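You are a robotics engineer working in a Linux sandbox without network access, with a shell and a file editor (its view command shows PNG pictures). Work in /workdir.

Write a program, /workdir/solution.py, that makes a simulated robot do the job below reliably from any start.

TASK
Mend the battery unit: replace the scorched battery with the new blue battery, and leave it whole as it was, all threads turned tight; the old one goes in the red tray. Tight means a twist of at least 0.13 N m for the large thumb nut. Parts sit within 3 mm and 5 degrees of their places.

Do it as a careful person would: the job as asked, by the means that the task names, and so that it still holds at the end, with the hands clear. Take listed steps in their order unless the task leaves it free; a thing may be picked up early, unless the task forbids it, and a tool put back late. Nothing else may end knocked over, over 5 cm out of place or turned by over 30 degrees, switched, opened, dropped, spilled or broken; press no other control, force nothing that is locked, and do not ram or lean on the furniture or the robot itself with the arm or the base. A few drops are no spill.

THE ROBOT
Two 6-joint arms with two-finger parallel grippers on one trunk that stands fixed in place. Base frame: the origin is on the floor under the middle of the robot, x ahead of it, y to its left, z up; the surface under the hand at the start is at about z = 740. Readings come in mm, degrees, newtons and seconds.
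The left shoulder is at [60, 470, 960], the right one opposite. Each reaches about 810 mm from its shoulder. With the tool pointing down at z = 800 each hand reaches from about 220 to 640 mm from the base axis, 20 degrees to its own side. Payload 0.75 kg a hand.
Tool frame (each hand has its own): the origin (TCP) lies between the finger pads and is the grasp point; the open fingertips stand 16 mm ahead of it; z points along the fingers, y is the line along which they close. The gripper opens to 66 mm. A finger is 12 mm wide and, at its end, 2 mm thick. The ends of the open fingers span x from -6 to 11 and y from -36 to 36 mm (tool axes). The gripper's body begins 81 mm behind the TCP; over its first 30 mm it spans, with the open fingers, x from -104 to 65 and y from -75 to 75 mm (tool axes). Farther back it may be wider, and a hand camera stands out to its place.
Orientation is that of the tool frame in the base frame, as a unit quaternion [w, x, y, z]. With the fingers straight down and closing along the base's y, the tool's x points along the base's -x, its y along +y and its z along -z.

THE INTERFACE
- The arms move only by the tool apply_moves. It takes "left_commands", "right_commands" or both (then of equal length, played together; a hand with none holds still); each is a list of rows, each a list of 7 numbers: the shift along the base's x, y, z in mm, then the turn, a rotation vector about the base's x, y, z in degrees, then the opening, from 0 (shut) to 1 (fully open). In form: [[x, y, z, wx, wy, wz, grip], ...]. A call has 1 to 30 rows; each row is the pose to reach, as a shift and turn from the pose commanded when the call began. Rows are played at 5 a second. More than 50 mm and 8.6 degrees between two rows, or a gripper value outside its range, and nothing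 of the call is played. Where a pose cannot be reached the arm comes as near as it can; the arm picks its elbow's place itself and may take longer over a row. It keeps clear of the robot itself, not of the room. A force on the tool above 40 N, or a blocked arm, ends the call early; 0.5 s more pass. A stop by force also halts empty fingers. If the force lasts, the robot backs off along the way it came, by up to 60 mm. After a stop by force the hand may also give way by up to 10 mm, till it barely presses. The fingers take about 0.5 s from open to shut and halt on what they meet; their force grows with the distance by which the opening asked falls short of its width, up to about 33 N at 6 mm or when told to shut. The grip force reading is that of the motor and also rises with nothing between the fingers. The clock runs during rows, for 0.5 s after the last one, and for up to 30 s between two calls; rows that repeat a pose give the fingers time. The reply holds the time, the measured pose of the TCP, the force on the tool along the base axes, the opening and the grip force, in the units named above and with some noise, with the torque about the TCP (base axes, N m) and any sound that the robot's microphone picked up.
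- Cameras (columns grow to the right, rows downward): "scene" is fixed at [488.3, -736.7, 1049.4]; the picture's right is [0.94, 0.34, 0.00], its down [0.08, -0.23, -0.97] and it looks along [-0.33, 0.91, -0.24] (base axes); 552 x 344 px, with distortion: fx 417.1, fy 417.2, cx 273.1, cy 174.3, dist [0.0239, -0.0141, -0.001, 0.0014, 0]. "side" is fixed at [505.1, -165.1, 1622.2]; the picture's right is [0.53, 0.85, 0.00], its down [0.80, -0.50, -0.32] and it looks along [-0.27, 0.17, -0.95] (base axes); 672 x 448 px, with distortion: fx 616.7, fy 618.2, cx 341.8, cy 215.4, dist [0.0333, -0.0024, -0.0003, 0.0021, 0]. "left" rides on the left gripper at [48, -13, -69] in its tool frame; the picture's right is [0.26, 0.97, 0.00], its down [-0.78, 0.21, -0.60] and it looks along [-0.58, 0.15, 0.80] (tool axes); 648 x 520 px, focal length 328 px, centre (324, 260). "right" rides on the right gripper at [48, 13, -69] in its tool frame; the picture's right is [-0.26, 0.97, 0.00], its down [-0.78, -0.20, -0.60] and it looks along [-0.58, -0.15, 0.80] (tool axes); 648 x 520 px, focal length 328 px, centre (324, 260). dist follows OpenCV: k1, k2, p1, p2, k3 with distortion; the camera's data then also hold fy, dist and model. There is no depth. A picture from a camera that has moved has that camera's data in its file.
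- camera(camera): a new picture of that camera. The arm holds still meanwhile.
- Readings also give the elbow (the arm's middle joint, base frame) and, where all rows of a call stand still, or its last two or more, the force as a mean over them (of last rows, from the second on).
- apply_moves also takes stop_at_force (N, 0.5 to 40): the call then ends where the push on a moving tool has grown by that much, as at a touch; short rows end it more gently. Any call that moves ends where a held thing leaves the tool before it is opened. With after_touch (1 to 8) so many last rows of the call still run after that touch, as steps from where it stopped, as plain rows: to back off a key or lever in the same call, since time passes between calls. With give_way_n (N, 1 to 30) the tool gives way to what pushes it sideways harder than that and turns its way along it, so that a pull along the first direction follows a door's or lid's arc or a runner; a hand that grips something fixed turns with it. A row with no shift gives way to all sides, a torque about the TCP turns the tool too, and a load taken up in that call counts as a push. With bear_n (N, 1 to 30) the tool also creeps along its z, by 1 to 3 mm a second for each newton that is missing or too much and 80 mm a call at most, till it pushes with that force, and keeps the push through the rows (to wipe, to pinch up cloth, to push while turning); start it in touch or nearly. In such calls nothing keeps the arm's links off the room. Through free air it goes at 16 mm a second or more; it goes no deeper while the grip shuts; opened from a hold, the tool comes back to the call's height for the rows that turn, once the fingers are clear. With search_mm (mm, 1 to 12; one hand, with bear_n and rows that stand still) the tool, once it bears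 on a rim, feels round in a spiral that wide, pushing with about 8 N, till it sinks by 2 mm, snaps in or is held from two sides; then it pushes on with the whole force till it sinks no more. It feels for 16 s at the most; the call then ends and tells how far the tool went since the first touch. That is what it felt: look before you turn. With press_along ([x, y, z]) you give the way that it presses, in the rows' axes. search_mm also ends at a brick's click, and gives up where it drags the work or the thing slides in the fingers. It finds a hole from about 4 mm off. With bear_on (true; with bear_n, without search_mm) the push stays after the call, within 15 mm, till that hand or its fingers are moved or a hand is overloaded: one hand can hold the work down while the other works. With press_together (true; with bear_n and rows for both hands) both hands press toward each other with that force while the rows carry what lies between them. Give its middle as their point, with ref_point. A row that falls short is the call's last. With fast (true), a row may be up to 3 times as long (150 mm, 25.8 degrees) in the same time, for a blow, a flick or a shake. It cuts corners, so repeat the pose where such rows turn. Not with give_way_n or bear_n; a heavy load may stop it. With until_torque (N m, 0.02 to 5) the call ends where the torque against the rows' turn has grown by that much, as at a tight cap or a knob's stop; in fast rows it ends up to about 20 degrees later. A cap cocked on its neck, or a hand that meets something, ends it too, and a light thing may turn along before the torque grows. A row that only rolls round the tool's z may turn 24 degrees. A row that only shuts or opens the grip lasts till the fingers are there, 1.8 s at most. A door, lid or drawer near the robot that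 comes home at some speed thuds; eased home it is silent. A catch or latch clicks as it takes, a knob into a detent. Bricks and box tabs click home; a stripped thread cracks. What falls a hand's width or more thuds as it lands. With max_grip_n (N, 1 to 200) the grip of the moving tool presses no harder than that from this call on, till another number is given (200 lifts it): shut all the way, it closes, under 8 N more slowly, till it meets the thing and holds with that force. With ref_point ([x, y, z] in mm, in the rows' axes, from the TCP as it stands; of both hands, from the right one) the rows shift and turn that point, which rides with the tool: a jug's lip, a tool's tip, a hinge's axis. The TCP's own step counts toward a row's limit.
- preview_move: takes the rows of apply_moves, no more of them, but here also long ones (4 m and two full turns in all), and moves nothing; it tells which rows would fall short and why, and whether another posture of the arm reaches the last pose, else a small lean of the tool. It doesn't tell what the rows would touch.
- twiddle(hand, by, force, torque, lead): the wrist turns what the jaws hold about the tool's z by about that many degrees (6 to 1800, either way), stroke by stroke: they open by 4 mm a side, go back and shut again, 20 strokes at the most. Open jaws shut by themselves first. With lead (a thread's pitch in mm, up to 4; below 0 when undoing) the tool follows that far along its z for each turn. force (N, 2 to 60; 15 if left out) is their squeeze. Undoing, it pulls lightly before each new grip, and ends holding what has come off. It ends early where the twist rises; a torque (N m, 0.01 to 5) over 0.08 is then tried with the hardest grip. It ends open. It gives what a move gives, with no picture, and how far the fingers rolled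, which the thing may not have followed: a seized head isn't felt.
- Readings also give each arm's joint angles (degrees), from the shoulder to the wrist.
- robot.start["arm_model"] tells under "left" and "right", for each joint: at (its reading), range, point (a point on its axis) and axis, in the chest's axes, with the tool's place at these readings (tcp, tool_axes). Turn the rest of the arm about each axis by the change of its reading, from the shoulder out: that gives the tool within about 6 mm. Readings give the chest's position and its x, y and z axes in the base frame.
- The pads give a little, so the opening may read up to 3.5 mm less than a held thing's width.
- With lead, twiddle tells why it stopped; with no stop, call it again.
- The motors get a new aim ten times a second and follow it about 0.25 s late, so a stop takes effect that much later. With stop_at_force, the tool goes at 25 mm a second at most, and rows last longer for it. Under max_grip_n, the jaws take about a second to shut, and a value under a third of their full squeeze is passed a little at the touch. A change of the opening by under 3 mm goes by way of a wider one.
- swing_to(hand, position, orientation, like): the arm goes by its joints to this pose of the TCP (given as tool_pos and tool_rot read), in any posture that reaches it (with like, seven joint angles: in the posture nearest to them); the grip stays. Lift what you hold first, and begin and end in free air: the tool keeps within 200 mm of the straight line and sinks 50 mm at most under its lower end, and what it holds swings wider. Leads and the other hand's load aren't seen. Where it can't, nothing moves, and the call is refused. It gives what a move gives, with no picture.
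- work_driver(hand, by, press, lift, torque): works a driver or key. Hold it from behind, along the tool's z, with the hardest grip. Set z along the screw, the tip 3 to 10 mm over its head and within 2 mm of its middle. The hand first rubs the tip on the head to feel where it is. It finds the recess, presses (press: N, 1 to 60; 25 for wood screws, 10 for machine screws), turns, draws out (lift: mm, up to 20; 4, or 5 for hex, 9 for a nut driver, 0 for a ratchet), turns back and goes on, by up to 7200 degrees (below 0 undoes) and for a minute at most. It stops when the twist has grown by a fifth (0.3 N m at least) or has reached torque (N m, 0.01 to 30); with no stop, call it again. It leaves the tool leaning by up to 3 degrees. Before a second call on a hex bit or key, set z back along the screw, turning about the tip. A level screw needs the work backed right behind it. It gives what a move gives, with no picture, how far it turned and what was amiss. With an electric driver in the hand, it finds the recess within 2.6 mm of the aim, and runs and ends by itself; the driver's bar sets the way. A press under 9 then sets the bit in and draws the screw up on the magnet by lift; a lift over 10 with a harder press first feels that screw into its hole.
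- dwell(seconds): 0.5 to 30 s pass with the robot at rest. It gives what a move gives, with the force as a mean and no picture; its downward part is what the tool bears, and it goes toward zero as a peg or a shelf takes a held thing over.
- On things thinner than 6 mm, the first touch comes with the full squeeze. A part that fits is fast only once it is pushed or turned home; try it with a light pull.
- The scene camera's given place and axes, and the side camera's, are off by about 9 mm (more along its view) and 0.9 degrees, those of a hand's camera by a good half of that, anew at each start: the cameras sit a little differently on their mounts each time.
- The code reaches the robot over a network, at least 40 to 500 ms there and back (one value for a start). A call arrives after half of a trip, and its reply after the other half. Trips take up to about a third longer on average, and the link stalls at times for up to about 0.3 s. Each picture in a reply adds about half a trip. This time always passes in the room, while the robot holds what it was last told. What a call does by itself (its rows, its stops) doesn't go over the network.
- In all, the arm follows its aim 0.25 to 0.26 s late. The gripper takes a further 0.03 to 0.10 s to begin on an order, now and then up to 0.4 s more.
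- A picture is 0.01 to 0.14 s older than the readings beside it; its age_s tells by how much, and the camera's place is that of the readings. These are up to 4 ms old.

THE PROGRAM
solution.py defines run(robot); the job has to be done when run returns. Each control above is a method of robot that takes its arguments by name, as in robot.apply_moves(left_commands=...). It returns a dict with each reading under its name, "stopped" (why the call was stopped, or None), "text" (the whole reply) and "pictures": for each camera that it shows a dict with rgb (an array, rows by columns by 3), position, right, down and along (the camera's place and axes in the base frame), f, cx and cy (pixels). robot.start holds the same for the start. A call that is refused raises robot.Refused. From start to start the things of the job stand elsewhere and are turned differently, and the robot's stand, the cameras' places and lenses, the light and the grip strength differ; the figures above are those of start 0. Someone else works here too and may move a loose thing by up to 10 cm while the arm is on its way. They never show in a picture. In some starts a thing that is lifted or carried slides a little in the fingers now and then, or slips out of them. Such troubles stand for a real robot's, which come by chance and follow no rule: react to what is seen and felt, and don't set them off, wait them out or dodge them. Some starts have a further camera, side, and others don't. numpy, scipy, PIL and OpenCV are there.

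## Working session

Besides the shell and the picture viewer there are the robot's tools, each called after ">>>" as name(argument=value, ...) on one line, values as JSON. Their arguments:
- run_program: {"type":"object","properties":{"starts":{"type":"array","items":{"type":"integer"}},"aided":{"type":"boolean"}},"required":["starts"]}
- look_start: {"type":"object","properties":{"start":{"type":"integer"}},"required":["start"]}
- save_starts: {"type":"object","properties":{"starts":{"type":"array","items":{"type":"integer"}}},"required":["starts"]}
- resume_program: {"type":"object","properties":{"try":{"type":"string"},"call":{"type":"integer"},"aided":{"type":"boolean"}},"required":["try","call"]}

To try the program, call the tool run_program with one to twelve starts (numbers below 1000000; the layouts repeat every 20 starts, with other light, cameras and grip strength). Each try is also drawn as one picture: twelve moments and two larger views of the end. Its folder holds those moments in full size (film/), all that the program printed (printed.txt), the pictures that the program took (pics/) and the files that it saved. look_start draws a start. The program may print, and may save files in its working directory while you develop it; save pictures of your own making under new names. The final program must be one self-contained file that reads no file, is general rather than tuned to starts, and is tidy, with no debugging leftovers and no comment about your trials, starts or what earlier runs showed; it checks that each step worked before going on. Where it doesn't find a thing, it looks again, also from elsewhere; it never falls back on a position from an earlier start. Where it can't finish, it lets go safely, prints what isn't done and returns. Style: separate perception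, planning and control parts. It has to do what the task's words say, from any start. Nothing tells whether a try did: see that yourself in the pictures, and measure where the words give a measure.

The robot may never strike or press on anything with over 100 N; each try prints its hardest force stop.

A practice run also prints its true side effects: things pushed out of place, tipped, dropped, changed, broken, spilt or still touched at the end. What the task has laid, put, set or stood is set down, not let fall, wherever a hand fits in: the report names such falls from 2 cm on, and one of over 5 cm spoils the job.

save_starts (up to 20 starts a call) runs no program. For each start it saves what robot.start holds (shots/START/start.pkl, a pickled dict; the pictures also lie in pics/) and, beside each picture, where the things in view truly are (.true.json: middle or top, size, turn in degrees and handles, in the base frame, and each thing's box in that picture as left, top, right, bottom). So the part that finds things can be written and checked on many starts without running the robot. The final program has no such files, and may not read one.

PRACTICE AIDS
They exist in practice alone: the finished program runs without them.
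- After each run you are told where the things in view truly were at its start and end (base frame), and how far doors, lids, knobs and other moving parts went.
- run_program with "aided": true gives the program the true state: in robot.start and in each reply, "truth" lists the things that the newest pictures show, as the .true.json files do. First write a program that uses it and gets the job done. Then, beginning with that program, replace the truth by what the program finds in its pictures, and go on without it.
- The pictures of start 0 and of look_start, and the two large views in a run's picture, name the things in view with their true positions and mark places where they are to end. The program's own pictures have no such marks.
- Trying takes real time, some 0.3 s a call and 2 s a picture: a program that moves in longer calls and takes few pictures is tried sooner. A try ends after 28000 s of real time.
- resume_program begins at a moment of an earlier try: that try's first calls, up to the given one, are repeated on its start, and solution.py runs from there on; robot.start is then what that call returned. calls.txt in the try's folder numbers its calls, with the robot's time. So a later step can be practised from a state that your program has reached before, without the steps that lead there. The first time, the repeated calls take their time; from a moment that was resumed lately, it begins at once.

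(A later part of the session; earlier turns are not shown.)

>>> run_program(starts=[100,101,102,103,104,105,106,107,108,109])

```text
start 100: the program ran to its end; ended at 621 s after 355 calls; force stops 0; side effects: none; picture: runs/061_start100/film.png
truly, at the start (base frame, mm): blue battery middle [415.0, 44.0, 763.0], turned -90.0 degrees; blue battery middle [423.0, 148.0, 749.0], turned -24.0 degrees; yellow clamp bar middle [415.0, 10.0, 778.0], turned -90.0 degrees; large thumb nut middle [415.0, 10.0, 789.0], turned -90.0 degrees; scorched battery middle [415.0, -24.0, 763.0], turned -90.0 degrees; red tray top [347.0, -196.0, 744.0], turned -94.0 degrees; red tray middle [347.0, -196.0, 753.0], turned -94.0 degrees; red plug middle [451.0, -360.0, 746.0], turned -90.0 degrees; battery unit case middle [415.0, 10.0, 765.0], turned -90.0 degrees; insulating tape middle [545.0, 90.0, 749.0], turned -90.0 degrees; red lead middle [365.0, -410.0, 743.0]; pencil middle [635.0, -195.0, 744.0], turned 8.0 degrees; steel parts dish middle [620.0, 200.0, 761.0], turned -90.0 degrees; red plug middle [451.0, -460.0, 746.0], turned -90.0 degrees; tester's TEST key middle [575.0, 357.0, 764.0], slid to -0.0 (shut 0.0, open 2.0); parts bin middle [640.0, -50.0, 802.0], turned -90.0 degrees
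truly, at the end (base frame, mm): blue battery middle [414.0, 46.0, 763.0], turned -90.0 degrees; blue battery middle [413.0, -23.0, 763.0], turned 90.0 degrees; yellow clamp bar middle [413.0, 12.0, 778.0], turned -90.0 degrees; large thumb nut middle [413.0, 12.0, 789.0], turned -76.0 degrees; scorched battery middle [349.0, -195.0, 753.0], turned -94.0 degrees; red tray top [347.0, -196.0, 744.0], turned -94.0 degrees; red lead middle [365.0, -410.0, 743.0]; red tray middle [347.0, -196.0, 753.0], turned -94.0 degrees; red plug middle [451.0, -360.0, 746.0], turned -90.0 degrees; red plug middle [451.0, -460.0, 746.0], turned -90.0 degrees; white plug middle [450.0, -512.0, 746.0], turned -90.0 degrees; cell tester's contact clip middle [565.0, 383.0, 770.0], turned to -0.0 degrees (shut 0.0, open 100.0); tester's TEST key middle [575.0, 357.0, 764.0], slid to -0.0 (shut 0.0, open 2.0); yellow plug middle [452.0, -564.0, 746.0], turned -90.0 degrees; cell tester middle [595.0, 380.0, 754.0], turned -96.0 degrees; small circuit board middle [550.0, 520.0, 744.0], turned -83.0 degrees
truly, parts that move: tester's TEST key slides from 0 (shut) to 2 (open) mm: -0 at the start, -0 to -0 on the way, -0 at the end; cell tester's contact clip turns from 0 (shut) to 100 (open) degrees: -0 at the start, -0 to -0 on the way, -0 at the end
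The thumb nut is tight at about 0.28 N m.
The battery unit is mended.

start 101: the program ran to its end; ended at 740 s after 343 calls; force stops 0; side effects: none; picture: runs/061_start101/film.png
truly, at the start (base frame, mm): blue battery middle [415.0, 44.0, 763.0], turned -90.0 degrees; blue battery middle [421.0, 207.0, 749.0], turned -166.0 degrees; yellow clamp bar middle [415.0, 10.0, 778.0], turned -90.0 degrees; large thumb nut middle [415.0, 10.0, 789.0], turned -90.0 degrees; scorched battery middle [415.0, -24.0, 763.0], turned -90.0 degrees; red tray top [360.0, -160.0, 744.0], turned -110.0 degrees; red tray middle [360.0, -160.0, 753.0], turned -110.0 degrees; battery unit case middle [415.0, 10.0, 765.0], turned -90.0 degrees; insulating tape middle [545.0, 90.0, 749.0], turned -90.0 degrees; parts bin middle [640.0, -50.0, 802.0], turned -90.0 degrees; red plug middle [451.0, -360.0, 746.0], turned -90.0 degrees; pencil middle [635.0, -195.0, 744.0], turned 8.0 degrees; red lead middle [365.0, -410.0, 743.0]; steel parts dish middle [620.0, 200.0, 761.0], turned -90.0 degrees; tester's TEST key middle [575.0, 357.0, 764.0], slid to -0.0 (shut 0.0, open 2.0); cell tester's contact clip middle [565.0, 383.0, 770.0], turned to -0.0 degrees (shut 0.0, open 100.0)
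truly, at the end (base frame, mm): blue battery middle [413.0, 46.0, 763.0], turned -91.0 degrees; blue battery middle [411.0, -22.0, 763.0], turned -92.0 degrees; yellow clamp bar middle [412.0, 12.0, 778.0], turned -92.0 degrees; large thumb nut middle [412.0, 12.0, 789.0], turned 168.0 degrees; scorched battery middle [361.0, -159.0, 753.0], turned -110.0 degrees; red tray top [360.0, -160.0, 744.0], turned -110.0 degrees; red lead middle [365.0, -410.0, 743.0]; red plug middle [451.0, -360.0, 746.0], turned -90.0 degrees; red tray middle [360.0, -160.0, 753.0], turned -110.0 degrees; red plug middle [451.0, -460.0, 746.0], turned -90.0 degrees; white plug middle [450.0, -512.0, 746.0], turned -90.0 degrees; cell tester's contact clip middle [565.0, 383.0, 770.0], turned to -0.0 degrees (shut 0.0, open 100.0); tester's TEST key middle [575.0, 357.0, 764.0], slid to -0.0 (shut 0.0, open 2.0); yellow plug middle [452.0, -564.0, 746.0], turned -90.0 degrees; cell tester middle [595.0, 380.0, 754.0], turned -96.0 degrees; small circuit board middle [550.0, 520.0, 744.0], turned -83.0 degrees
truly, parts that move: tester's TEST key slides from 0 (shut) to 2 (open) mm: -0 at the start, -0 to -0 on the way, -0 at the end; cell tester's contact clip turns from 0 (shut) to 100 (open) degrees: -0 at the start, -0 to -0 on the way, -0 at the end
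The thumb nut is tight at about 0.32 N m.
The battery unit is mended.

start 102: the program ran to its end; ended at 690 s after 348 calls; force stops 0; side effects: none; picture: runs/061_start102/film.png
truly, at the start (base frame, mm): blue battery middle [415.0, 44.0, 763.0], turned -90.0 degrees; blue battery middle [325.0, 168.0, 749.0], turned 113.0 degrees; yellow clamp bar middle [415.0, 10.0, 778.0], turned -90.0 degrees; large thumb nut middle [415.0, 10.0, 789.0], turned -90.0 degrees; scorched battery middle [415.0, -24.0, 763.0], turned -90.0 degrees; red tray top [398.0, -155.0, 744.0], turned -83.0 degrees; battery unit case middle [415.0, 10.0, 765.0], turned -90.0 degrees; insulating tape middle [545.0, 90.0, 749.0], turned -90.0 degrees; red tray middle [398.0, -155.0, 753.0], turned -83.0 degrees; steel parts dish middle [620.0, 200.0, 761.0], turned -90.0 degrees; cell tester middle [595.0, 380.0, 754.0], turned -96.0 degrees; red plug middle [451.0, -360.0, 746.0], turned -90.0 degrees; parts bin middle [640.0, -50.0, 802.0], turned -90.0 degrees; red lead middle [365.0, -410.0, 743.0]; pliers middle [758.0, 178.0, 748.0], turned -81.0 degrees; used adapter board middle [695.0, -35.0, 748.0], turned -104.0 degrees
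truly, at the end (base frame, mm): blue battery middle [415.0, 44.0, 763.0], turned -91.0 degrees; blue battery middle [414.0, -24.0, 763.0], turned -92.0 degrees; yellow clamp bar middle [415.0, 10.0, 778.0], turned -91.0 degrees; large thumb nut middle [415.0, 11.0, 789.0], turned -24.0 degrees; scorched battery middle [400.0, -154.0, 753.0], turned -98.0 degrees; red tray top [398.0, -155.0, 744.0], turned -83.0 degrees; red lead middle [365.0, -410.0, 743.0]; red plug middle [451.0, -360.0, 746.0], turned -90.0 degrees; red plug middle [451.0, -460.0, 746.0], turned -90.0 degrees; red tray middle [398.0, -155.0, 753.0], turned -83.0 degrees; white plug middle [451.0, -512.0, 746.0], turned -90.0 degrees; cell tester's contact clip middle [565.0, 383.0, 770.0], turned to -0.0 degrees (shut 0.0, open 100.0); yellow plug middle [453.0, -564.0, 746.0], turned -90.0 degrees; cell tester middle [595.0, 380.0, 754.0], turned -96.0 degrees; small circuit board middle [550.0, 520.0, 744.0], turned -83.0 degrees; battery unit case middle [415.0, 11.0, 765.0], turned -91.0 degrees
truly, parts that move: tester's TEST key slides from 0 (shut) to 2 (open) mm: -0 at the start, -0 to -0 on the way, -0 at the end; cell tester's contact clip turns from 0 (shut) to 100 (open) degrees: -0 at the start, -0 to -0 on the way, -0 at the end
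Trying to put in the new battery: the new battery has been moved.
The thumb nut is tight at about 0.33 N m.
The battery unit is mended.

start 103: the program ran to its end; ended at 650 s after 374 calls; force stops 0; side effects: none; picture: runs/061_start103/film.png
truly, at the start (base frame, mm): blue battery middle [365.0, -6.0, 763.0], turned -90.0 degrees; blue battery middle [390.0, 198.0, 749.0], turned 107.0 degrees; yellow clamp bar middle [365.0, -40.0, 778.0], turned -90.0 degrees; large thumb nut middle [365.0, -40.0, 789.0], turned -90.0 degrees; scorched battery middle [365.0, -74.0, 763.0], turned -90.0 degrees; red tray top [330.0, -222.0, 744.0], turned -96.0 degrees; red tray middle [330.0, -222.0, 753.0], turned -96.0 degrees; battery unit case middle [365.0, -40.0, 765.0], turned -90.0 degrees; insulating tape middle [495.0, 40.0, 749.0], turned -90.0 degrees; red plug middle [401.0, -410.0, 746.0], turned -90.0 degrees; steel parts dish middle [570.0, 150.0, 761.0], turned -90.0 degrees; tester's TEST key middle [525.0, 307.0, 764.0], slid to -0.0 (shut 0.0, open 2.0); pencil middle [585.0, -245.0, 744.0], turned 8.0 degrees; parts bin middle [590.0, -100.0, 802.0], turned -90.0 degrees; cell tester's contact clip middle [515.0, 333.0, 770.0], turned to -0.0 degrees (shut 0.0, open 100.0); red lead middle [315.0, -460.0, 743.0]
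truly, at the end (base frame, mm): blue battery middle [365.0, -6.0, 763.0], turned -90.0 degrees; blue battery middle [365.0, -74.0, 763.0], turned -90.0 degrees; yellow clamp bar middle [365.0, -41.0, 778.0], turned -90.0 degrees; large thumb nut middle [365.0, -40.0, 789.0], turned -174.0 degrees; scorched battery middle [332.0, -221.0, 753.0], turned -97.0 degrees; red tray top [330.0, -222.0, 744.0], turned -97.0 degrees; red tray middle [330.0, -222.0, 753.0], turned -97.0 degrees; red plug middle [401.0, -410.0, 746.0], turned -90.0 degrees; red lead middle [315.0, -460.0, 743.0]; cell tester's contact clip middle [515.0, 333.0, 770.0], turned to -0.0 degrees (shut 0.0, open 100.0); tester's TEST key middle [525.0, 307.0, 764.0], slid to -0.0 (shut 0.0, open 2.0); red plug middle [401.0, -510.0, 746.0], turned -90.0 degrees; cell tester middle [545.0, 330.0, 754.0], turned -96.0 degrees; small circuit board middle [500.0, 470.0, 744.0], turned -83.0 degrees; white plug middle [400.0, -562.0, 746.0], turned -90.0 degrees; rechargeable cell middle [538.0, 425.0, 742.0], turned -66.0 degrees
truly, parts that move: tester's TEST key slides from 0 (shut) to 2 (open) mm: -0 at the start, -0 to -0 on the way, -0 at the end; cell tester's contact clip turns from 0 (shut) to 100 (open) degrees: -0 at the start, -0 to -0 on the way, -0 at the end
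Trying to lay the scorched battery in the tray: the scorched battery has slipped out of the fingers.
The thumb nut is tight at about 0.31 N m.
The battery unit is mended.

start 104: the program ran to its end; ended at 707 s after 353 calls; force stops 0; side effects: none; picture: runs/061_start104/film.png
truly, at the start (base frame, mm): blue battery middle [465.0, -6.0, 763.0], turned -90.0 degrees; blue battery middle [481.0, 212.0, 749.0], turned -57.0 degrees; yellow clamp bar middle [465.0, -40.0, 778.0], turned -90.0 degrees; large thumb nut middle [465.0, -40.0, 789.0], turned -90.0 degrees; scorched battery middle [465.0, -74.0, 763.0], turned -90.0 degrees; red tray top [470.0, -200.0, 744.0], turned -102.0 degrees; red tray middle [470.0, -200.0, 753.0], turned -102.0 degrees; battery unit case middle [465.0, -40.0, 765.0], turned -90.0 degrees; insulating tape middle [595.0, 40.0, 749.0], turned -90.0 degrees; red plug middle [501.0, -410.0, 746.0], turned -90.0 degrees; red lead middle [415.0, -460.0, 743.0]; parts bin middle [690.0, -100.0, 802.0], turned -90.0 degrees
truly, at the end (base frame, mm): blue battery middle [462.0, -9.0, 763.0], turned -90.0 degrees; blue battery middle [462.0, -77.0, 763.0], turned -90.0 degrees; yellow clamp bar middle [462.0, -42.0, 778.0], turned -90.0 degrees; large thumb nut middle [462.0, -43.0, 789.0], turned 167.0 degrees; scorched battery middle [471.0, -200.0, 753.0], turned -103.0 degrees; red tray top [470.0, -200.0, 744.0], turned -102.0 degrees; red lead middle [415.0, -460.0, 743.0]; red plug middle [501.0, -410.0, 746.0], turned -90.0 degrees; red tray middle [470.0, -200.0, 753.0], turned -102.0 degrees; red plug middle [501.0, -510.0, 746.0], turned -90.0 degrees; white plug middle [500.0, -562.0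, 746.0], turned -90.0 degrees; battery unit case middle [462.0, -43.0, 765.0], turned -90.0 degrees; yellow plug middle [502.0, -614.0, 746.0], turned -90.0 degrees
truly, parts that move: cell tester's contact clip turns from 0 (shut) to 100 (open) degrees: -0 at the start, -0 to -0 on the way, -0 at the end; tester's TEST key slides from 0 (shut) to 2 (open) mm: -0 at the start, -0 to -0 on the way, -0 at the end
The thumb nut is tight at about 0.26 N m.
The battery unit is mended.

start 105: the program ran to its end; ended at 837 s after 405 calls; force stops 0; side effects: none; picture: runs/061_start105/film.png
truly, at the start (base frame, mm): blue battery middle [315.0, 44.0, 763.0], turned -90.0 degrees; blue battery middle [306.0, 151.0, 749.0], turned 166.0 degrees; yellow clamp bar middle [315.0, 10.0, 778.0], turned -90.0 degrees; large thumb nut middle [315.0, 10.0, 789.0], turned -90.0 degrees; scorched battery middle [315.0, -24.0, 763.0], turned -90.0 degrees; red tray top [301.0, -187.0, 744.0], turned -92.0 degrees; red tray middle [301.0, -187.0, 753.0], turned -92.0 degrees; battery unit case middle [315.0, 10.0, 765.0], turned -90.0 degrees; insulating tape middle [445.0, 90.0, 749.0], turned -90.0 degrees; parts bin middle [540.0, -50.0, 802.0], turned -90.0 degrees; steel parts dish middle [520.0, 200.0, 761.0], turned -90.0 degrees; red plug middle [351.0, -360.0, 746.0], turned -90.0 degrees; pencil middle [535.0, -195.0, 744.0], turned 8.0 degrees; tester's TEST key middle [475.0, 357.0, 764.0], slid to -0.0 (shut 0.0, open 2.0); cell tester's contact clip middle [465.0, 383.0, 770.0], turned to -0.0 degrees (shut 0.0, open 100.0); red lead middle [265.0, -410.0, 743.0]
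truly, at the end (base frame, mm): blue battery middle [309.0, 54.0, 763.0], turned -90.0 degrees; blue battery middle [309.0, -14.0, 763.0], turned 90.0 degrees; yellow clamp bar middle [309.0, 20.0, 778.0], turned -90.0 degrees; large thumb nut middle [309.0, 20.0, 789.0], turned 146.0 degrees; scorched battery middle [302.0, -185.0, 753.0], turned -93.0 degrees; red tray top [301.0, -187.0, 744.0], turned -92.0 degrees; red plug middle [351.0, -360.0, 746.0], turned -90.0 degrees; red lead middle [265.0, -410.0, 743.0]; cell tester's contact clip middle [465.0, 383.0, 770.0], turned to -0.0 degrees (shut 0.0, open 100.0); red plug middle [351.0, -460.0, 746.0], turned -90.0 degrees; tester's TEST key middle [475.0, 357.0, 764.0], slid to -0.0 (shut 0.0, open 2.0); red tray middle [301.0, -187.0, 753.0], turned -92.0 degrees; white plug middle [350.0, -512.0, 746.0], turned -90.0 degrees; cell tester middle [495.0, 380.0, 754.0], turned -96.0 degrees; yellow plug middle [352.0, -564.0, 746.0], turned -90.0 degrees; small circuit board middle [450.0, 520.0, 744.0], turned -83.0 degrees
truly, parts that move: tester's TEST key slides from 0 (shut) to 2 (open) mm: -0 at the start, -0 to -0 on the way, -0 at the end; cell tester's contact clip turns from 0 (shut) to 100 (open) degrees: -0 at the start, -0 to -0 on the way, -0 at the end; cell charger's contact clip turns from 0 (shut) to 100 (open) degrees: -0 at the start, -0 to -0 on the way, -0 at the end
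Trying to put in the new battery: the new battery has slipped out of the fingers.
Trying to put in the new battery: the new battery has slipped out of the fingers.
The thumb nut is tight at about 0.29 N m.
The battery unit is mended.

start 106: the program ran to its end; ended at 746 s after 415 calls; force stops 0; side effects: none; picture: runs/061_start106/film.png
truly, at the start (base frame, mm): blue battery middle [365.0, -56.0, 763.0], turned -90.0 degrees; blue battery middle [443.0, 124.0, 749.0], turned -147.0 degrees; yellow clamp bar middle [365.0, -90.0, 778.0], turned -90.0 degrees; large thumb nut middle [365.0, -90.0, 789.0], turned -90.0 degrees; scorched battery middle [365.0, -124.0, 763.0], turned -90.0 degrees; red tray top [284.0, -294.0, 744.0], turned -88.0 degrees; battery unit case middle [365.0, -90.0, 765.0], turned -90.0 degrees; insulating tape middle [495.0, -10.0, 749.0], turned -90.0 degrees; red tray middle [284.0, -294.0, 753.0], turned -88.0 degrees; small screw middle [549.0, 79.0, 756.0], turned 70.0 degrees; red plug middle [401.0, -460.0, 746.0], turned -90.0 degrees; pencil middle [585.0, -295.0, 744.0], turned 8.0 degrees; small screw middle [561.0, 121.0, 756.0], turned -24.0 degrees; steel parts dish middle [570.0, 100.0, 761.0], turned -90.0 degrees; small screw middle [581.0, 90.0, 756.0], turned 23.0 degrees; parts bin middle [590.0, -150.0, 802.0], turned -90.0 degrees
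truly, at the end (base frame, mm): blue battery middle [365.0, -57.0, 763.0], turned -91.0 degrees; blue battery middle [364.0, -125.0, 763.0], turned -92.0 degrees; yellow clamp bar middle [364.0, -90.0, 778.0], turned -92.0 degrees; large thumb nut middle [364.0, -91.0, 789.0], turned -94.0 degrees; scorched battery middle [286.0, -292.0, 753.0], turned -102.0 degrees; red tray top [284.0, -294.0, 744.0], turned -88.0 degrees; red tray middle [284.0, -294.0, 753.0], turned -88.0 degrees; red plug middle [401.0, -460.0, 746.0], turned -90.0 degrees; red lead middle [315.0, -510.0, 743.0]; cell tester's contact clip middle [515.0, 283.0, 770.0], turned to -0.0 degrees (shut 0.0, open 100.0); tester's TEST key middle [525.0, 257.0, 764.0], slid to -0.0 (shut 0.0, open 2.0); small circuit board middle [500.0, 420.0, 744.0], turned -83.0 degrees; battery unit case middle [364.0, -91.0, 765.0], turned -91.0 degrees; cell tester middle [545.0, 280.0, 754.0], turned -96.0 degrees; rechargeable cell middle [538.0, 375.0, 742.0], turned -66.0 degrees; red plug middle [401.0, -560.0, 746.0], turned -90.0 degrees
truly, parts that move: cell tester's contact clip turns from 0 (shut) to 100 (open) degrees: -0 at the start, -0 to -0 on the way, -0 at the end; tester's TEST key slides from 0 (shut) to 2 (open) mm: -0 at the start, -0 to -0 on the way, -0 at the end
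Trying to put in the new battery: the new battery has slipped out of the fingers.
Trying to put on the thumb nut: the fingers have missed the thumb nut.
The thumb nut is tight at about 0.37 N m.
The battery unit is mended.

start 107: the program ran to its end; ended at 668 s after 392 calls; force stops 0; side effects: none; picture: runs/061_start107/film.png
truly, at the start (base frame, mm): blue battery middle [365.0, -56.0, 763.0], turned -90.0 degrees; blue battery middle [395.0, 75.0, 749.0], turned -10.0 degrees; yellow clamp bar middle [365.0, -90.0, 778.0], turned -90.0 degrees; large thumb nut middle [365.0, -90.0, 789.0], turned -90.0 degrees; scorched battery middle [365.0, -124.0, 763.0], turned -90.0 degrees; red tray top [305.0, -258.0, 744.0], turned -115.0 degrees; battery unit case middle [365.0, -90.0, 765.0], turned -90.0 degrees; insulating tape middle [495.0, -10.0, 749.0], turned -90.0 degrees; steel parts dish middle [570.0, 100.0, 761.0], turned -90.0 degrees; tester's TEST key middle [524.0, 257.0, 764.0], slid to -0.0 (shut 0.0, open 2.0); red tray middle [305.0, -258.0, 753.0], turned -115.0 degrees; cell tester middle [545.0, 280.0, 754.0], turned -96.0 degrees; red plug middle [401.0, -460.0, 746.0], turned -90.0 degrees; red lead middle [315.0, -510.0, 743.0]; parts bin middle [590.0, -150.0, 802.0], turned -90.0 degrees; pencil middle [585.0, -295.0, 744.0], turned 8.0 degrees
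truly, at the end (base frame, mm): blue battery middle [364.0, -57.0, 763.0], turned -90.0 degrees; blue battery middle [363.0, -125.0, 763.0], turned -90.0 degrees; yellow clamp bar middle [363.0, -91.0, 778.0], turned -91.0 degrees; large thumb nut middle [364.0, -91.0, 789.0], turned 94.0 degrees; scorched battery middle [305.0, -258.0, 753.0], turned -116.0 degrees; red tray top [305.0, -258.0, 744.0], turned -115.0 degrees; red tray middle [305.0, -258.0, 753.0], turned -115.0 degrees; red plug middle [401.0, -460.0, 746.0], turned -90.0 degrees; red lead middle [315.0, -510.0, 743.0]; tester's TEST key middle [524.0, 257.0, 764.0], slid to -0.0 (shut 0.0, open 2.0); red plug middle [401.0, -560.0, 746.0], turned -90.0 degrees; cell tester middle [545.0, 280.0, 754.0], turned -96.0 degrees; battery unit case middle [364.0, -91.0, 765.0], turned -90.0 degrees; pencil middle [585.0, -295.0, 744.0], turned 8.0 degrees; white plug middle [401.0, -612.0, 746.0], turned -90.0 degrees; parts bin middle [590.0, -150.0, 802.0], turned -90.0 degrees
truly, parts that move: tester's TEST key slides from 0 (shut) to 2 (open) mm: -0 at the start, -0 to -0 on the way, -0 at the end; cell tester's contact clip turns from 0 (shut) to 100 (open) degrees: -0 at the start, -0 to -0 on the way, -0 at the end; cell charger's contact clip turns from 0 (shut) to 100 (open) degrees: -0 at the start, -0 to -0 on the way, -0 at the end
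Trying to put on the clamp bar: the clamp bar has slipped out of the fingers.
The thumb nut is tight at about 0.28 N m.
The battery unit is mended.

start 108: the program ran to its end; ended at 4218 s after 1766 calls; force stops 0; side effects: none; picture: runs/061_start108/film.png
truly, at the start (base frame, mm): blue battery middle [365.0, -6.0, 763.0], turned -90.0 degrees; blue battery middle [335.0, 160.0, 749.0], turned -28.0 degrees; yellow clamp bar middle [365.0, -40.0, 778.0], turned -90.0 degrees; large thumb nut middle [365.0, -40.0, 789.0], turned -90.0 degrees; scorched battery middle [365.0, -74.0, 763.0], turned -90.0 degrees; red tray top [331.0, -219.0, 744.0], turned -76.0 degrees; red tray middle [331.0, -219.0, 753.0], turned -76.0 degrees; battery unit case middle [365.0, -40.0, 765.0], turned -90.0 degrees; insulating tape middle [495.0, 40.0, 749.0], turned -90.0 degrees; small screw middle [549.0, 129.0, 756.0], turned 70.0 degrees; parts bin middle [590.0, -100.0, 802.0], turned -90.0 degrees; red plug middle [401.0, -410.0, 746.0], turned -90.0 degrees; pencil middle [585.0, -245.0, 744.0], turned 8.0 degrees; steel parts dish middle [570.0, 150.0, 761.0], turned -90.0 degrees; tester's TEST key middle [525.0, 307.0, 764.0], slid to -0.0 (shut 0.0, open 2.0); cell tester's contact clip middle [515.0, 333.0, 770.0], turned to -0.0 degrees (shut 0.0, open 100.0)
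truly, at the end (base frame, mm): blue battery middle [363.0, 5.0, 763.0], turned -91.0 degrees; blue battery middle [360.0, -63.0, 763.0], turned -91.0 degrees; yellow clamp bar middle [362.0, -29.0, 778.0], turned -92.0 degrees; large thumb nut middle [362.0, -28.0, 789.0], turned 147.0 degrees; scorched battery middle [333.0, -217.0, 753.0], turned -91.0 degrees; red tray top [332.0, -218.0, 744.0], turned -76.0 degrees; red tray middle [332.0, -218.0, 753.0], turned -76.0 degrees; red plug middle [401.0, -410.0, 746.0], turned -90.0 degrees; red lead middle [315.0, -460.0, 743.0]; red plug middle [401.0, -510.0, 746.0], turned -90.0 degrees; cell tester middle [545.0, 330.0, 754.0], turned -96.0 degrees; small circuit board middle [500.0, 470.0, 744.0], turned -83.0 degrees; white plug middle [400.0, -562.0, 746.0], turned -90.0 degrees; rechargeable cell middle [538.0, 425.0, 742.0], turned -66.0 degrees; rechargeable cell middle [579.0, 398.0, 742.0], turned -116.0 degrees; pencil middle [585.0, -245.0, 744.0], turned 8.0 degrees
truly, parts that move: tester's TEST key slides from 0 (shut) to 2 (open) mm: -0 at the start, -0 to -0 on the way, -0 at the end; cell tester's contact clip turns from 0 (shut) to 100 (open) degrees: -0 at the start, -0 to -0 on the way, -0 at the end
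Trying to put in the new battery: the new battery isn't where it was.
Trying to put in the new battery: the new battery has slipped out of the fingers.
Trying to put in the new battery: the new battery doesn't go into its place.
Trying to put in the new battery: the new battery doesn't go into its place.
Trying to put in the new battery: the new battery doesn't go into its place.
Trying to put in the new battery: the new battery may hang askew in the fingers.
Trying to put in the new battery: the new battery doesn't go into its place.
Trying to put in the new battery: the new battery doesn't go into its place.
Trying to put in the new battery: the new battery doesn't go into its place.
Trying to put in the new battery: the new battery doesn't go into its place.
The thumb nut is tight at about 0.29 N m.
The battery unit is mended.

start 109: the program ran to its end; ended at 902 s after 401 calls; force stops 0; side effects: none; picture: runs/061_start109/film.png
truly, at the start (base frame, mm): blue battery middle [465.0, -6.0, 763.0], turned -90.0 degrees; blue battery middle [366.0, 151.0, 749.0], turned -40.0 degrees; yellow clamp bar middle [465.0, -40.0, 778.0], turned -90.0 degrees; large thumb nut middle [465.0, -40.0, 789.0], turned -90.0 degrees; scorched battery middle [465.0, -74.0, 763.0], turned -90.0 degrees; red tray top [472.0, -204.0, 744.0], turned -85.0 degrees; red tray middle [472.0, -204.0, 753.0], turned -85.0 degrees; battery unit case middle [465.0, -40.0, 765.0], turned -90.0 degrees; red plug middle [501.0, -410.0, 746.0], turned -90.0 degrees; red lead middle [415.0, -460.0, 743.0]; red plug middle [501.0, -510.0, 746.0], turned -90.0 degrees; pencil middle [685.0, -245.0, 744.0], turned 8.0 degrees; insulating tape middle [595.0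, 40.0, 749.0], turned -90.0 degrees
truly, at the end (base frame, mm): blue battery middle [460.0, -13.0, 763.0], turned -91.0 degrees; blue battery middle [459.0, -80.0, 763.0], turned -92.0 degrees; yellow clamp bar middle [459.0, -47.0, 778.0], turned -91.0 degrees; large thumb nut middle [459.0, -47.0, 789.0], turned 130.0 degrees; scorched battery middle [472.0, -205.0, 753.0], turned -101.0 degrees; red tray top [472.0, -204.0, 744.0], turned -85.0 degrees; red lead middle [415.0, -460.0, 743.0]; red tray middle [472.0, -204.0, 753.0], turned -85.0 degrees; red plug middle [501.0, -410.0, 746.0], turned -90.0 degrees; red plug middle [501.0, -510.0, 746.0], turned -90.0 degrees; cell tester's contact clip middle [615.0, 333.0, 770.0], turned to -0.0 degrees (shut 0.0, open 100.0); tester's TEST key middle [625.0, 307.0, 764.0], slid to -0.0 (shut 0.0, open 2.0); white plug middle [500.0, -562.0, 746.0], turned -90.0 degrees; battery unit case middle [459.0, -47.0, 765.0], turned -92.0 degrees; small circuit board middle [600.0, 470.0, 744.0], turned -83.0 degrees; cell tester middle [645.0, 330.0, 754.0], turned -96.0 degrees
truly, parts that move: cell tester's contact clip turns from 0 (shut) to 100 (open) degrees: -0 at the start, -0 to -0 on the way, -0 at the end; tester's TEST key slides from 0 (shut) to 2 (open) mm: -0 at the start, -0 to -0 on the way, -0 at the end
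Trying to put in the new battery: the new battery isn't where it was.
The thumb nut is tight at about 0.33 N m.
The battery unit is mended.
```

View /workdir/runs/061_start108/film.png

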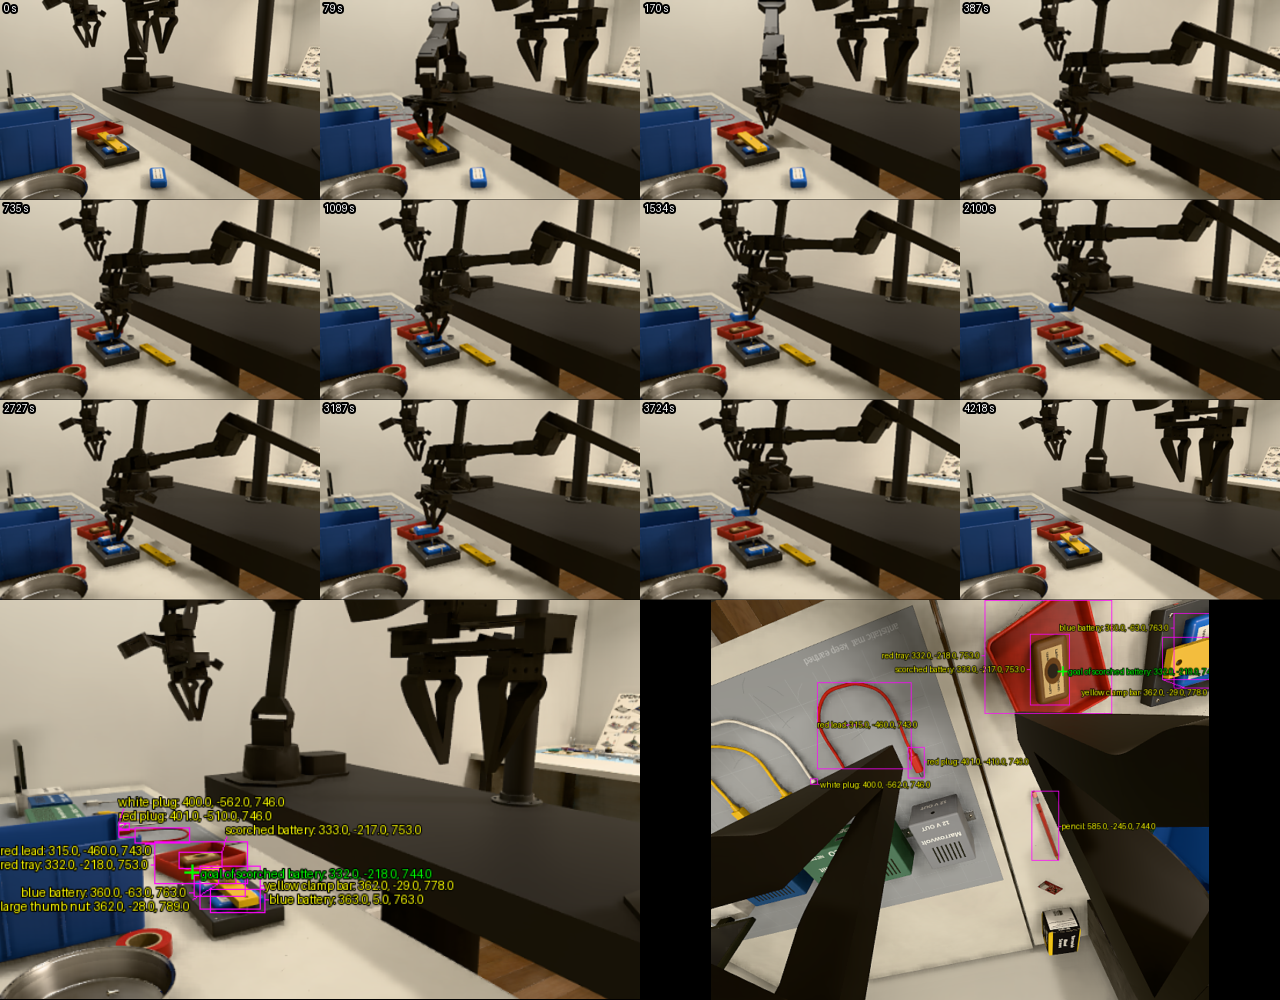

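```bash
cd /workdir; ls runs/061_start108; ls runs/061_start108/pics | wc -l; head -c 1500 runs/061_start108/calls.txt; echo; cat src/l_skills.py
```

```text
calls.txt
film
film.png
pics
printed.txt
solution.py
420
1 1.7 s swing_to
2 3.3 s swing_to
3 4.2 s apply_moves
4 7.3 s apply_moves
5 7.5 s camera
6 9.8 s apply_moves
7 10.0 s camera
8 12.4 s apply_moves
9 12.6 s camera
10 15.9 s swing_to
11 16.8 s apply_moves
12 19.9 s apply_moves
13 20.1 s camera
14 22.5 s apply_moves
15 22.6 s camera
16 25.0 s apply_moves
17 25.2 s camera
18 33.5 s apply_moves
19 33.6 s camera
20 36.3 s apply_moves
21 37.4 s apply_moves
22 37.5 s camera
23 40.2 s apply_moves
24 41.3 s apply_moves
25 42.8 s apply_moves
26 46.7 s apply_moves
27 47.8 s apply_moves
28 49.5 s apply_moves
29 53.5 s apply_moves
30 53.7 s camera
31 56.4 s apply_moves
32 57.5 s apply_moves
33 58.8 s apply_moves
34 62.6 s apply_moves
35 63.8 s apply_moves
36 65.5 s apply_moves
37 69.5 s apply_moves
38 69.7 s camera
39 72.4 s apply_moves
40 73.5 s apply_moves
41 74.7 s apply_moves
42 78.6 s apply_moves
43 79.7 s apply_moves
44 81.4 s apply_moves
45 85.5 s apply_moves
46 85.6 s camera
47 88.3 s apply_moves
48 89.4 s apply_moves
49 90.7 s apply_moves
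50 94.8 s apply_moves
51 95.9 s apply_moves
52 97.6 s apply_moves
53 101.7 s apply_moves
54 101.8 s camera
55 104.5 s apply_moves
56 105.6 s apply_moves
57 106.9 s apply_moves
58 110.8 s apply_moves
59 111.9 s apply_moves
60 113.6 s apply_moves
61 117.7 s apply_moves
62 117.8 s camera
63 120.5 s apply_moves
64 122.2 s apply_moves
65 123.3 s apply_moves
66 124.6 s apply_moves
67 128.5 s apply_moves
68 129.6 s apply_moves
69 131.2 s apply_moves
70 135.1 s apply_moves
71 135.3 s camera
72 138.0 s ap


# ======================================================================================
# Control: looking, picking up, setting down and fitting in
# ======================================================================================

class Trouble(Exception):
    """A step did not work out."""


class Hands:
    """What the two hands can do.  One works at a time while the other rests out of its way."""

    SAFE_HEIGHT = BENCH + 135
    # Where to try when a part catches: along the tool's x and y, and a twist.  The camera tells x least well.
    ASIDE = ((0, 0, 0), (1.5, 0, 0.7), (-1.5, 0, -0.7), (0, 1.2, -0.4), (0, -1.2, 0.4))

    def __init__(self, rig, arms, scene, planner):
        self.rig, self.arms, self.scene, self.bench, self.planner = rig, arms, scene, scene.bench, planner
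        self.resting, self.calibrated = set(), set()
        self.surveyed = False
        self.touched = False        # the case may have been pushed since the last picture
        self.unclear = Counter()    # how often in a row a part couldn't be made out in the fingers

    # ---- moving

    def check_hold(self, arm):
        part = self.scene.held(arm)
        if part and arm.gap < 0.6 * self.planner.grip(part).width:
            part.lose()
            raise Trouble(f"the {part.name} has slipped out of the fingers")

    def press(self, arm, *targets, stride=2.0, wait=3, touching=True):
        """A slow move that may end in touch; returns why it was stopped, or None."""
        self.touched |= touching and outside(self.scene.case.pose, targets[-1][:3, 3], CASE_HALF) < 40
        stopped = arm.travel(*targets, stride=stride, wait=wait, touching=touching)
        if stopped:
            note('stopped', stopped[:150], arm.gap)  #dbg
            arm.set_grip(arm.grip)
        self.check_hold(arm)
        return stopped

    def move(self, arm, *targets, stride=25.0, wait=3):
        """A move through free air; at the edge of its reach the arm may stay a little short."""
        stopped = self.press(arm, *targets, stride=stride, wait=wait, touching=False)
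        if stopped and not (OUT_OF_REACH in stopped and length(motion(arm.tool, targets[-1])[:3]) < 15):
            raise Trouble(f"the {arm.side} arm was stopped on its way")

    def _rise(self, arm):
        """The poses by which the hand gets straight up to the safe height."""
        tool = arm.tool
        if tool[2, 3] > self.SAFE_HEIGHT - 10:
            return []
        clear = raised(tool, max(BENCH + 85 - tool[2, 3], 0))
        return [clear, arm.within_reach(raised(tool, self.SAFE_HEIGHT - tool[2, 3]))]

    def rest(self, arm):
        if arm not in self.resting:
            place = self.planner.resting_place(arm)
            if self._rise(arm):
                self.move(arm, *self._rise(arm), place, wait=0)
            arm.swing(place[:3, 3])
            self.resting.add(arm)

    def use(self, arm):
        for other in self.arms:
            if other is not arm:
                self.rest(other)
        self.resting.discard(arm)

    def approach(self, arm, target):
        """Bring the empty hand over the top of everything to a pose above the work."""
        self.use(arm)
        over = arm.within_reach(raised(target, max(self.SAFE_HEIGHT - target[2, 3], 0)))
        self.move(arm, *self._rise(arm), over, arm.within_reach(target, 5))

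    def open(self, arm, gap):
        arm.set_grip(gap / FULL_GAP)

    # ---- looking

    def picture(self, arm):
        if self.touched:
            self.scene.registration.loosen_case(1.5, 1.0)
            self.touched = False
        self.scene.registration.follow(arm)
        return Sight(View(self.rig.call("camera", camera=arm.side)["pictures"][arm.side]), arm)

    def look(self, arm, part):
        """A picture in which the part is found; whatever the hand holds is followed as well."""
        scene, sight = self.scene, self.picture(arm)
        note('look', arm.side, part.name, 'call', len(self.rig.robot.log) - 1)  #dbg
        self.check_hold(arm)
        if scene.held(arm):
            scene.track_held(sight)
        if part is not scene.case:
            scene.track(sight, scene.case)
        if not part.holder and not scene.find(sight, part):
            if part is scene.case:
                self.surveyed = False
            else:
                part.lose()
            raise Trouble(f"the {part.name} isn't where it was")
        return sight

    def _calibrate(self, arm, sights):
        mount, fit = max((calibrate_mount(sight.view, arm.mount, arm.gap) for sight in sights),
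                         key=lambda result: result[1].support)
        note('mount', arm.side, round(fit.support, 2), offset(arm.mount, mount))  #dbg
        if fit.support > 0.5:
            arm.mount = mount
            self.calibrated.add(arm)

    def survey(self):
        """Look over the bench from high up, find every part that isn't known, and map the free places."""
        scene, sights, self.surveyed = self.scene, [], False
        for wide in (False, True):
            for arm in self.arms:
                self.rest(arm)
                self.use(arm)
                self.open(arm, FULL_GAP)
                own = []
                for viewpoint in self.planner.viewpoints(arm, wide):
                    self.move(arm, viewpoint, stride=35)
                    own.append(self.picture(arm))
                if arm not in self.calibrated:
                    self._calibrate(arm, own)
                self.surveyed |= any([scene.find(sight, scene.case) for sight in own])
                sights += own
            if self.surveyed:
                self.bench.draw(sights)
                if all([part.known or self._find_in(sights, part) for part in scene.parts]):
                    return self.bench.mark_clutter()
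        missing = [part for part in scene.parts if not part.known] or [scene.case]
        raise Trouble(f"the {missing[0].name} is nowhere to be seen")

    def inspect(self, part, expected):
        """Look closely at where a part is expected; tells whether it lies about there."""
        arm, tool = self.planner.close_view(part, expected[:3, 3])
        arm.grip = 1.0
        self.approach(arm, tool)
        sight = self.picture(arm)
        note('inspect', arm.side, part.name, expected[:3, 3], 'call', len(self.rig.robot.log) - 1)  #dbg
        self.scene.watch_case(sight)
        return self.scene.identify(sight, part, expected)

    def _find_in(self, sights, part):
        """Find a part with the help of pictures from afar.  One that may have fallen is looked at closely."""
        if part.pose is None or part is self.scene.tray:
            return self.scene.locate(sights, part)
        scene, guesses = self.scene, []
        for _, guess in scene.hints(sights, part, fallen=True):
            apart = all(length(guess[:2, 3] - other[:2, 3]) > 25 for other in guesses)
            if apart and self.planner.in_reach(guess[:3, 3]):
                guesses.append(guess)
        if part is scene.nut and length(scene.off_seat(part, part.pose)[0][:2]) < 15:
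            guesses.insert(1, scene.seat(part))
        if part is scene.new:
            guesses.insert(2, raised(scene.good.pose, 2 * BATTERY_HALF[2]))
        return any(self.inspect(part, guess) for guess in guesses[:4])

    def seek(self, part):
        """Look for a part around the place where it was last.  The nut is too small to be seen
        from afar, so it is sought to either side of that place as well."""
        last = part.pose
        for aside in (0, -200, 200) if part is self.scene.nut else (0,):
            part.rest = pose((0, aside, 0)) @ last
            arm = max(self.arms, key=lambda arm: arm.spare_reach(hand_pose(part.pose[:3, 3])))
            arm.grip, sights = 1.0, []
            for tool in self.planner.lookouts(arm, part.pose[:3, 3]):
                self.approach(arm, tool)
                sights.append(self.picture(arm))
                note('lookout', arm.side, part.name, 'call', len(self.rig.robot.log) - 1)  #dbg
                self.scene.watch_case(sights[-1])
            if self._find_in(sights, part):
                return
        part.rest = last

    # ---- picking up and setting down

    def close_on(self, arm, part, grasp):
        """Go the last way down, and shut the fingers on the part."""
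        target = part.pose @ grasp
        self.press(arm, target, stride=5)
        if arm.tool[2, 3] < target[2, 3] + 9:    # else a finger has landed on something
            arm.settle(target, (1, 1, 1.5, 1.2, 1.2, 3 if part is self.scene.nut else 1), 4)
        note('at', part.name, motion(target, arm.tool))  #dbg
        if part is self.scene.old and part.mounted:    # only its upper half stands out of the pocket
            arm.bear(3)
        arm.set_grip(0, max_grip_n=200)
        if abs(arm.gap - self.planner.grip(part).width) > 4.5:
            self.planner.misses.append(target)
            if not part.mounted:
                part.lose()
            raise Trouble(f"the fingers have missed the {part.name}")

    def pick(self, arm, part, grasp):
        scene, planned, lying = self.scene, part.pose, part.lying
        arm.grip = self.planner.grip(part).opening / FULL_GAP
        self.approach(arm, raised(planned @ grasp, 55))
        for height in (20, None):
            self.look(arm, scene.case if part.mounted else part)
            change = offset(planned, part.pose)
            if length(change[:2]) > 25 or abs(change[5]) > 15 or part.lying != lying:
                raise Trouble(f"the {part.name} has been moved")
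            if height:
                self.move(arm, arm.within_reach(raised(part.pose @ grasp, height), 5), stride=12)
        self.close_on(arm, part, grasp)
        part.attach(arm)
        self.lift(arm)

    def lift(self, arm):
        """Draw the held part straight up, clear of what it sat in, and see how it is held."""
        scene, start = self.scene, arm.tool
        part = scene.held(arm)
        self.press(arm, raised(start, 15), stride=3)
        on_stud = part in (scene.nut, scene.bar) and length(scene.off_seat(part, part.pose)[0][:2]) < NUT_RADIUS
        if on_stud and scene.case_rise(self.picture(arm)) > 4:
            self.press(arm, raised(start, -2), stride=3)
            scene.bar.put(scene.seat(scene.bar), mounted=True)    # only the nut's thread can hold it so
            scene.nut.put(raised(scene.seat(scene.nut), THREAD_LENGTH), mounted=True)
            self.let_go(arm)
            raise Trouble(f"the unit comes up with the {part.name}")
        self.move(arm, self.planner.route(part, part.pose)[0], stride=6)
        self.look(arm, part)
        note('in hand', part.in_hand[:3, 3], part.in_hand[:2, 2] * 57.3, arm.gap)  #dbg

    def carry_to(self, arm, goal):
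        self.move(arm, *self.planner.route(self.scene.held(arm), goal))

    def let_go(self, arm):
        arm.bear(-0.5)
        self.open(arm, arm.gap + 12)
        self.move(arm, arm.tool @ pose((0, 0, -35)), stride=8)

    def lower(self, arm, goal):
        """Lower the held part until it, or a fingertip, meets the ground; tells whether it got that far."""
        part = self.scene.held(arm)
        target = goal @ inverse(part.in_hand)
        tips = carry(target, [(x, 0, TIP_Z) for x in TIP_X])[:, 2].min()
        target = raised(target, max(goal[2, 3] - np.abs(goal[2, :3]) @ part.half - tips, 0))
        self.move(arm, raised(target, 10), stride=8)
        self.press(arm, raised(target, -4), stride=3)
        note('down', part.name, part.pose[2, 3] - goal[2, 3], arm.tool[2, 3] - target[2, 3])  #dbg
        return arm.tool[2, 3] - target[2, 3] < 7

    def release(self, arm, goal):
        """Let go of the lowered part, and see where it has come to lie."""
        part = self.scene.held(arm)
        settled = tilt_of(goal) < 5 and part.pose[2, 3] - goal[2, 3] < 7
        part.put(level_pose(*part.pose[:2, 3], goal[2, 3], yaw_of(part.pose)))
        self.let_go(arm)
        if settled:
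            self.look(arm, part)
        else:
            part.lose()
            if not self.inspect(part, part.pose):
                raise Trouble(f"the {part.name} has rolled away")

    def park(self, arm, onward):
        """Set the held part down on a free place of the bench.  Where the hand is held up on the way
        down, try elsewhere; if that happens again, it is the part that hangs lower than thought."""
        part, held_up = self.scene.held(arm), False
        for _ in range(5):
            move = self.planner.choose(part, self.planner.parking(part, onward))
            if move.goal is None:
                break
            note('park', part.name, move.goal[:3, 3] - self.scene.case.pose[:3, 3], yaw_of(move.goal), move.cost)  #dbg
            self.carry_to(arm, move.goal)
            self.bench.recheck(self.look(arm, part))
            if self.planner.room(part, move.goal[None])[0] > 4:
                if self.lower(arm, move.goal) or held_up:
                    return self.release(arm, move.goal)
                held_up = True
                self.bench.strike_out(move.goal[:3, 3])
                self.lift(arm)
        raise Trouble(f"there is no free place for the {part.name}")

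    def lay_in_tray(self, arm):
        part = self.scene.held(arm)
        for _ in range(4):
            move = self.planner.choose(part, self.planner.tray())
            if move.goal is None:
                break
            self.carry_to(arm, move.goal)
            before = self.scene.tray.pose
            self.look(arm, self.scene.tray)
            change = self.scene.tray.pose[:3, 3] - before[:3, 3]
            if length(change) < 15:
                if self.lower(arm, pose(change) @ move.goal):
                    return self.release(arm, pose(change) @ move.goal)
                break
        raise Trouble(f"the {part.name} doesn't get down into the tray")

    # ---- putting right what has fallen

    def drag(self, part):
        """Press on the part's top with the shut fingertips, and slide it to where it is easier to take."""
        cost, arm, touch, goal = self.planner.drag(part)
        note('drag', part.name, cost, goal[:3, 3] - part.pose[:3, 3])  #dbg
        if np.isinf(cost):
            raise Trouble(f"no hand reaches the {part.name}")
        arm.grip = 0.02
        self.approach(arm, raised(part.pose @ touch, 30))
        self.press(arm, raised(part.pose @ touch, -2), stride=3)
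        self.press(arm, goal @ inverse(part.pose) @ raised(arm.tool, -5), stride=4)
        self.move(arm, raised(arm.tool, 40), stride=8)
        part.lose()
        if not self.inspect(part, goal):
            raise Trouble(f"the {part.name} has slid away")

    def _take_over(self, giver, taker, grasp):
        """With the hands facing each other, close in on the giver's part by sight and take it."""
        part, scene = self.scene.held(giver), self.scene
        seen, leeway = part.pose, scene.FOUND
        for back in (55, 30, 16):
            self.move(taker, seen @ part.body @ grasp @ pose((0, 0, -back)), stride=10)
            self.check_hold(giver)
            sight = self.picture(taker)
            fit = scene.fit(sight, part, seen, leeway)
            note('take over', back, 'call', len(self.rig.robot.log) - 1, fit is not None and offset(seen, fit))  #dbg
            if fit is None:
                raise Trouble(f"the {part.name} isn't seen in the other hand")
            seen, leeway = fit, scene.HELD
        target = seen @ part.body @ grasp
        self.move(taker, target, stride=3)
        taker.settle(target, (1, 1, 1, 2, 2, 2), 5)
        note('taker at', offset(target, taker.tool))  #dbg
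        taker.set_grip(0, max_grip_n=200)
        if abs(taker.gap - self.planner.grip(part).width) > 4.5:
            self.open(taker, FULL_GAP)
            raise Trouble(f"the other hand has missed the {part.name}")
        self.open(giver, giver.gap + 14)
        part.put(seen @ part.body)
        part.lying = UPRIGHT
        part.attach(taker)

    def turn_over(self, giver):
        """Turn the held part over by passing it to the other hand."""
        part, taker = self.scene.held(giver), next(arm for arm in self.arms if arm is not giver)
        meeting, grasp = self.planner.meeting(giver, taker, part)
        apart = pose((0, 0, -110))
        stations = {giver: meeting @ apart, taker: meeting @ part.in_hand @ part.body @ grasp @ apart}
        self.move(giver, *self._rise(giver), hand_pose(stations[giver][:3, 3]), wait=0)
        self.resting.clear()
        try:
            self.open(taker, self.planner.grip(part).opening + 6)
            self.move(giver, stations[giver])
            self.move(taker, stations[taker])
            self.move(giver, meeting, stride=15)
            self._take_over(giver, taker, grasp)
        finally:
            for arm in sorted(self.arms, key=lambda arm: arm is part.holder):
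                away = hand_pose(stations[arm][:3, 3]) if arm is part.holder else self.planner.resting_place(arm)
                arm.travel(stations[arm], stride=10, wait=0)
                arm.travel(away)
        self.use(taker)
        self.look(taker, part)

    # ---- fitting in

    def over_seat(self, part, yaw, height, aside=(0, 0, 0)):
        """The tool's pose with which the held part stands so high over its seat."""
        x, y, twist = aside
        return self.scene.seat(part) @ level_pose(0, 0, height, yaw + twist) @ inverse(part.in_hand) @ pose((x, y, 0))

    def _height(self, part):
        return self.scene.off_seat(part, part.pose)[0][2]

    def _hover(self, arm, yaw, height, aside=(0, 0, 0)):
        spin = 5.0 if self.scene.held(arm) is self.scene.nut else 0.35
        arm.settle(self.over_seat(self.scene.held(arm), yaw, height, aside), (0.4, 0.4, 2.5, 0.8, 0.8, spin), 4)
        self.check_hold(arm)

    def line_up(self, arm, yaw, entry, aside=(0, 0, 0)):
        """Hold the part just above the height at which it would first touch, and right over its seat."""
        part, scene = self.scene.held(arm), self.scene
        self.carry_to(arm, scene.seat(part) @ level_pose(0, 0, 0, yaw))
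        before = scene.case.pose
        self.look(arm, scene.case)
        if length(scene.case.pose[:2, 3] - before[:2, 3]) > 15:
            raise Trouble("the unit has been moved")
        self.unclear[part] = 0 if part.made_out else self.unclear[part] + 1
        if tilt_of(part.in_hand) > 12 or self.unclear[part] in (1, 2):    # after two fresh grips, go by feel
            raise Trouble(f"the {part.name} may hang askew in the fingers")
        self.move(arm, self.over_seat(part, yaw, entry + 6), stride=5)
        for _ in range(3):
            self._hover(arm, yaw, entry + 5)
            self.look(arm, scene.case)
            miss = motion(arm.tool, self.over_seat(part, yaw, entry + 5))
            note('line up', miss)  #dbg
            if length(miss[:2]) < 1.5 and (abs(miss[5]) < 1 or part is scene.nut):
                break
        self._hover(arm, yaw, entry + 4, aside)

    def _pass(self, arm, yaw, entry):
        """Lower the part past a rim at this height; where it catches, lift it and try a little aside.
        Tells whether it passed."""
        part = self.scene.held(arm)
        for aside in self.ASIDE:
            if any(aside):
                self.press(arm, self.over_seat(part, yaw, entry + 4, aside))
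                self._hover(arm, yaw, entry + 3, aside)
            self.press(arm, self.over_seat(part, yaw, entry - 6, aside))
            note('pass', entry, aside, self.scene.off_seat(part, part.pose))  #dbg
            if self._height(part) < entry - 2.5:
                return True
        return False

    def fit_in(self, arm, goal):
        """Put the held battery into its pocket, or the bar onto the stud and the pins."""
        part, scene = self.scene.held(arm), self.scene
        yaw = 180.0 * round(yaw_of(inverse(scene.seat(part)) @ goal) / 180)
        foot = scene.seat(part)[2, 3] - part.half[2] - BENCH
        entries = [top - foot for top in ((STUD_TOP, PIN_TOP) if part is scene.bar else (DECK,))]
        for _ in range(3):
            self.line_up(arm, yaw, entries[0])
            if all(self._pass(arm, yaw, entry) for entry in entries):
                tips_below = TIP_Z - part.in_hand[2, 3]
                home = 0.0 if part is scene.bar else max(tips_below, 0.0)    # the fingertips meet the deck first
                self.press(arm, self.over_seat(part, yaw, home - 4), stride=3)
                note('home', home, scene.off_seat(part, part.pose))  #dbg
                part.put(scene.seat(part), mounted=True)
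                self.let_go(arm)
                return self.confirm_seated(arm, part)
            self.press(arm, raised(arm.tool, entries[0] + 8 - self._height(part)), stride=3)
        raise Trouble(f"the {part.name} doesn't go into its place")

    def confirm_seated(self, arm, part):
        scene = self.scene
        seen = scene.fit(self.look(arm, scene.case), part, part.pose, scene.HELD)
        note('seated', seen is not None and scene.off_seat(part, seen))  #dbg
        if seen is None or not scene.seated(part, seen):
            part.lose()
            raise Trouble(f"the {part.name} isn't seated")
```

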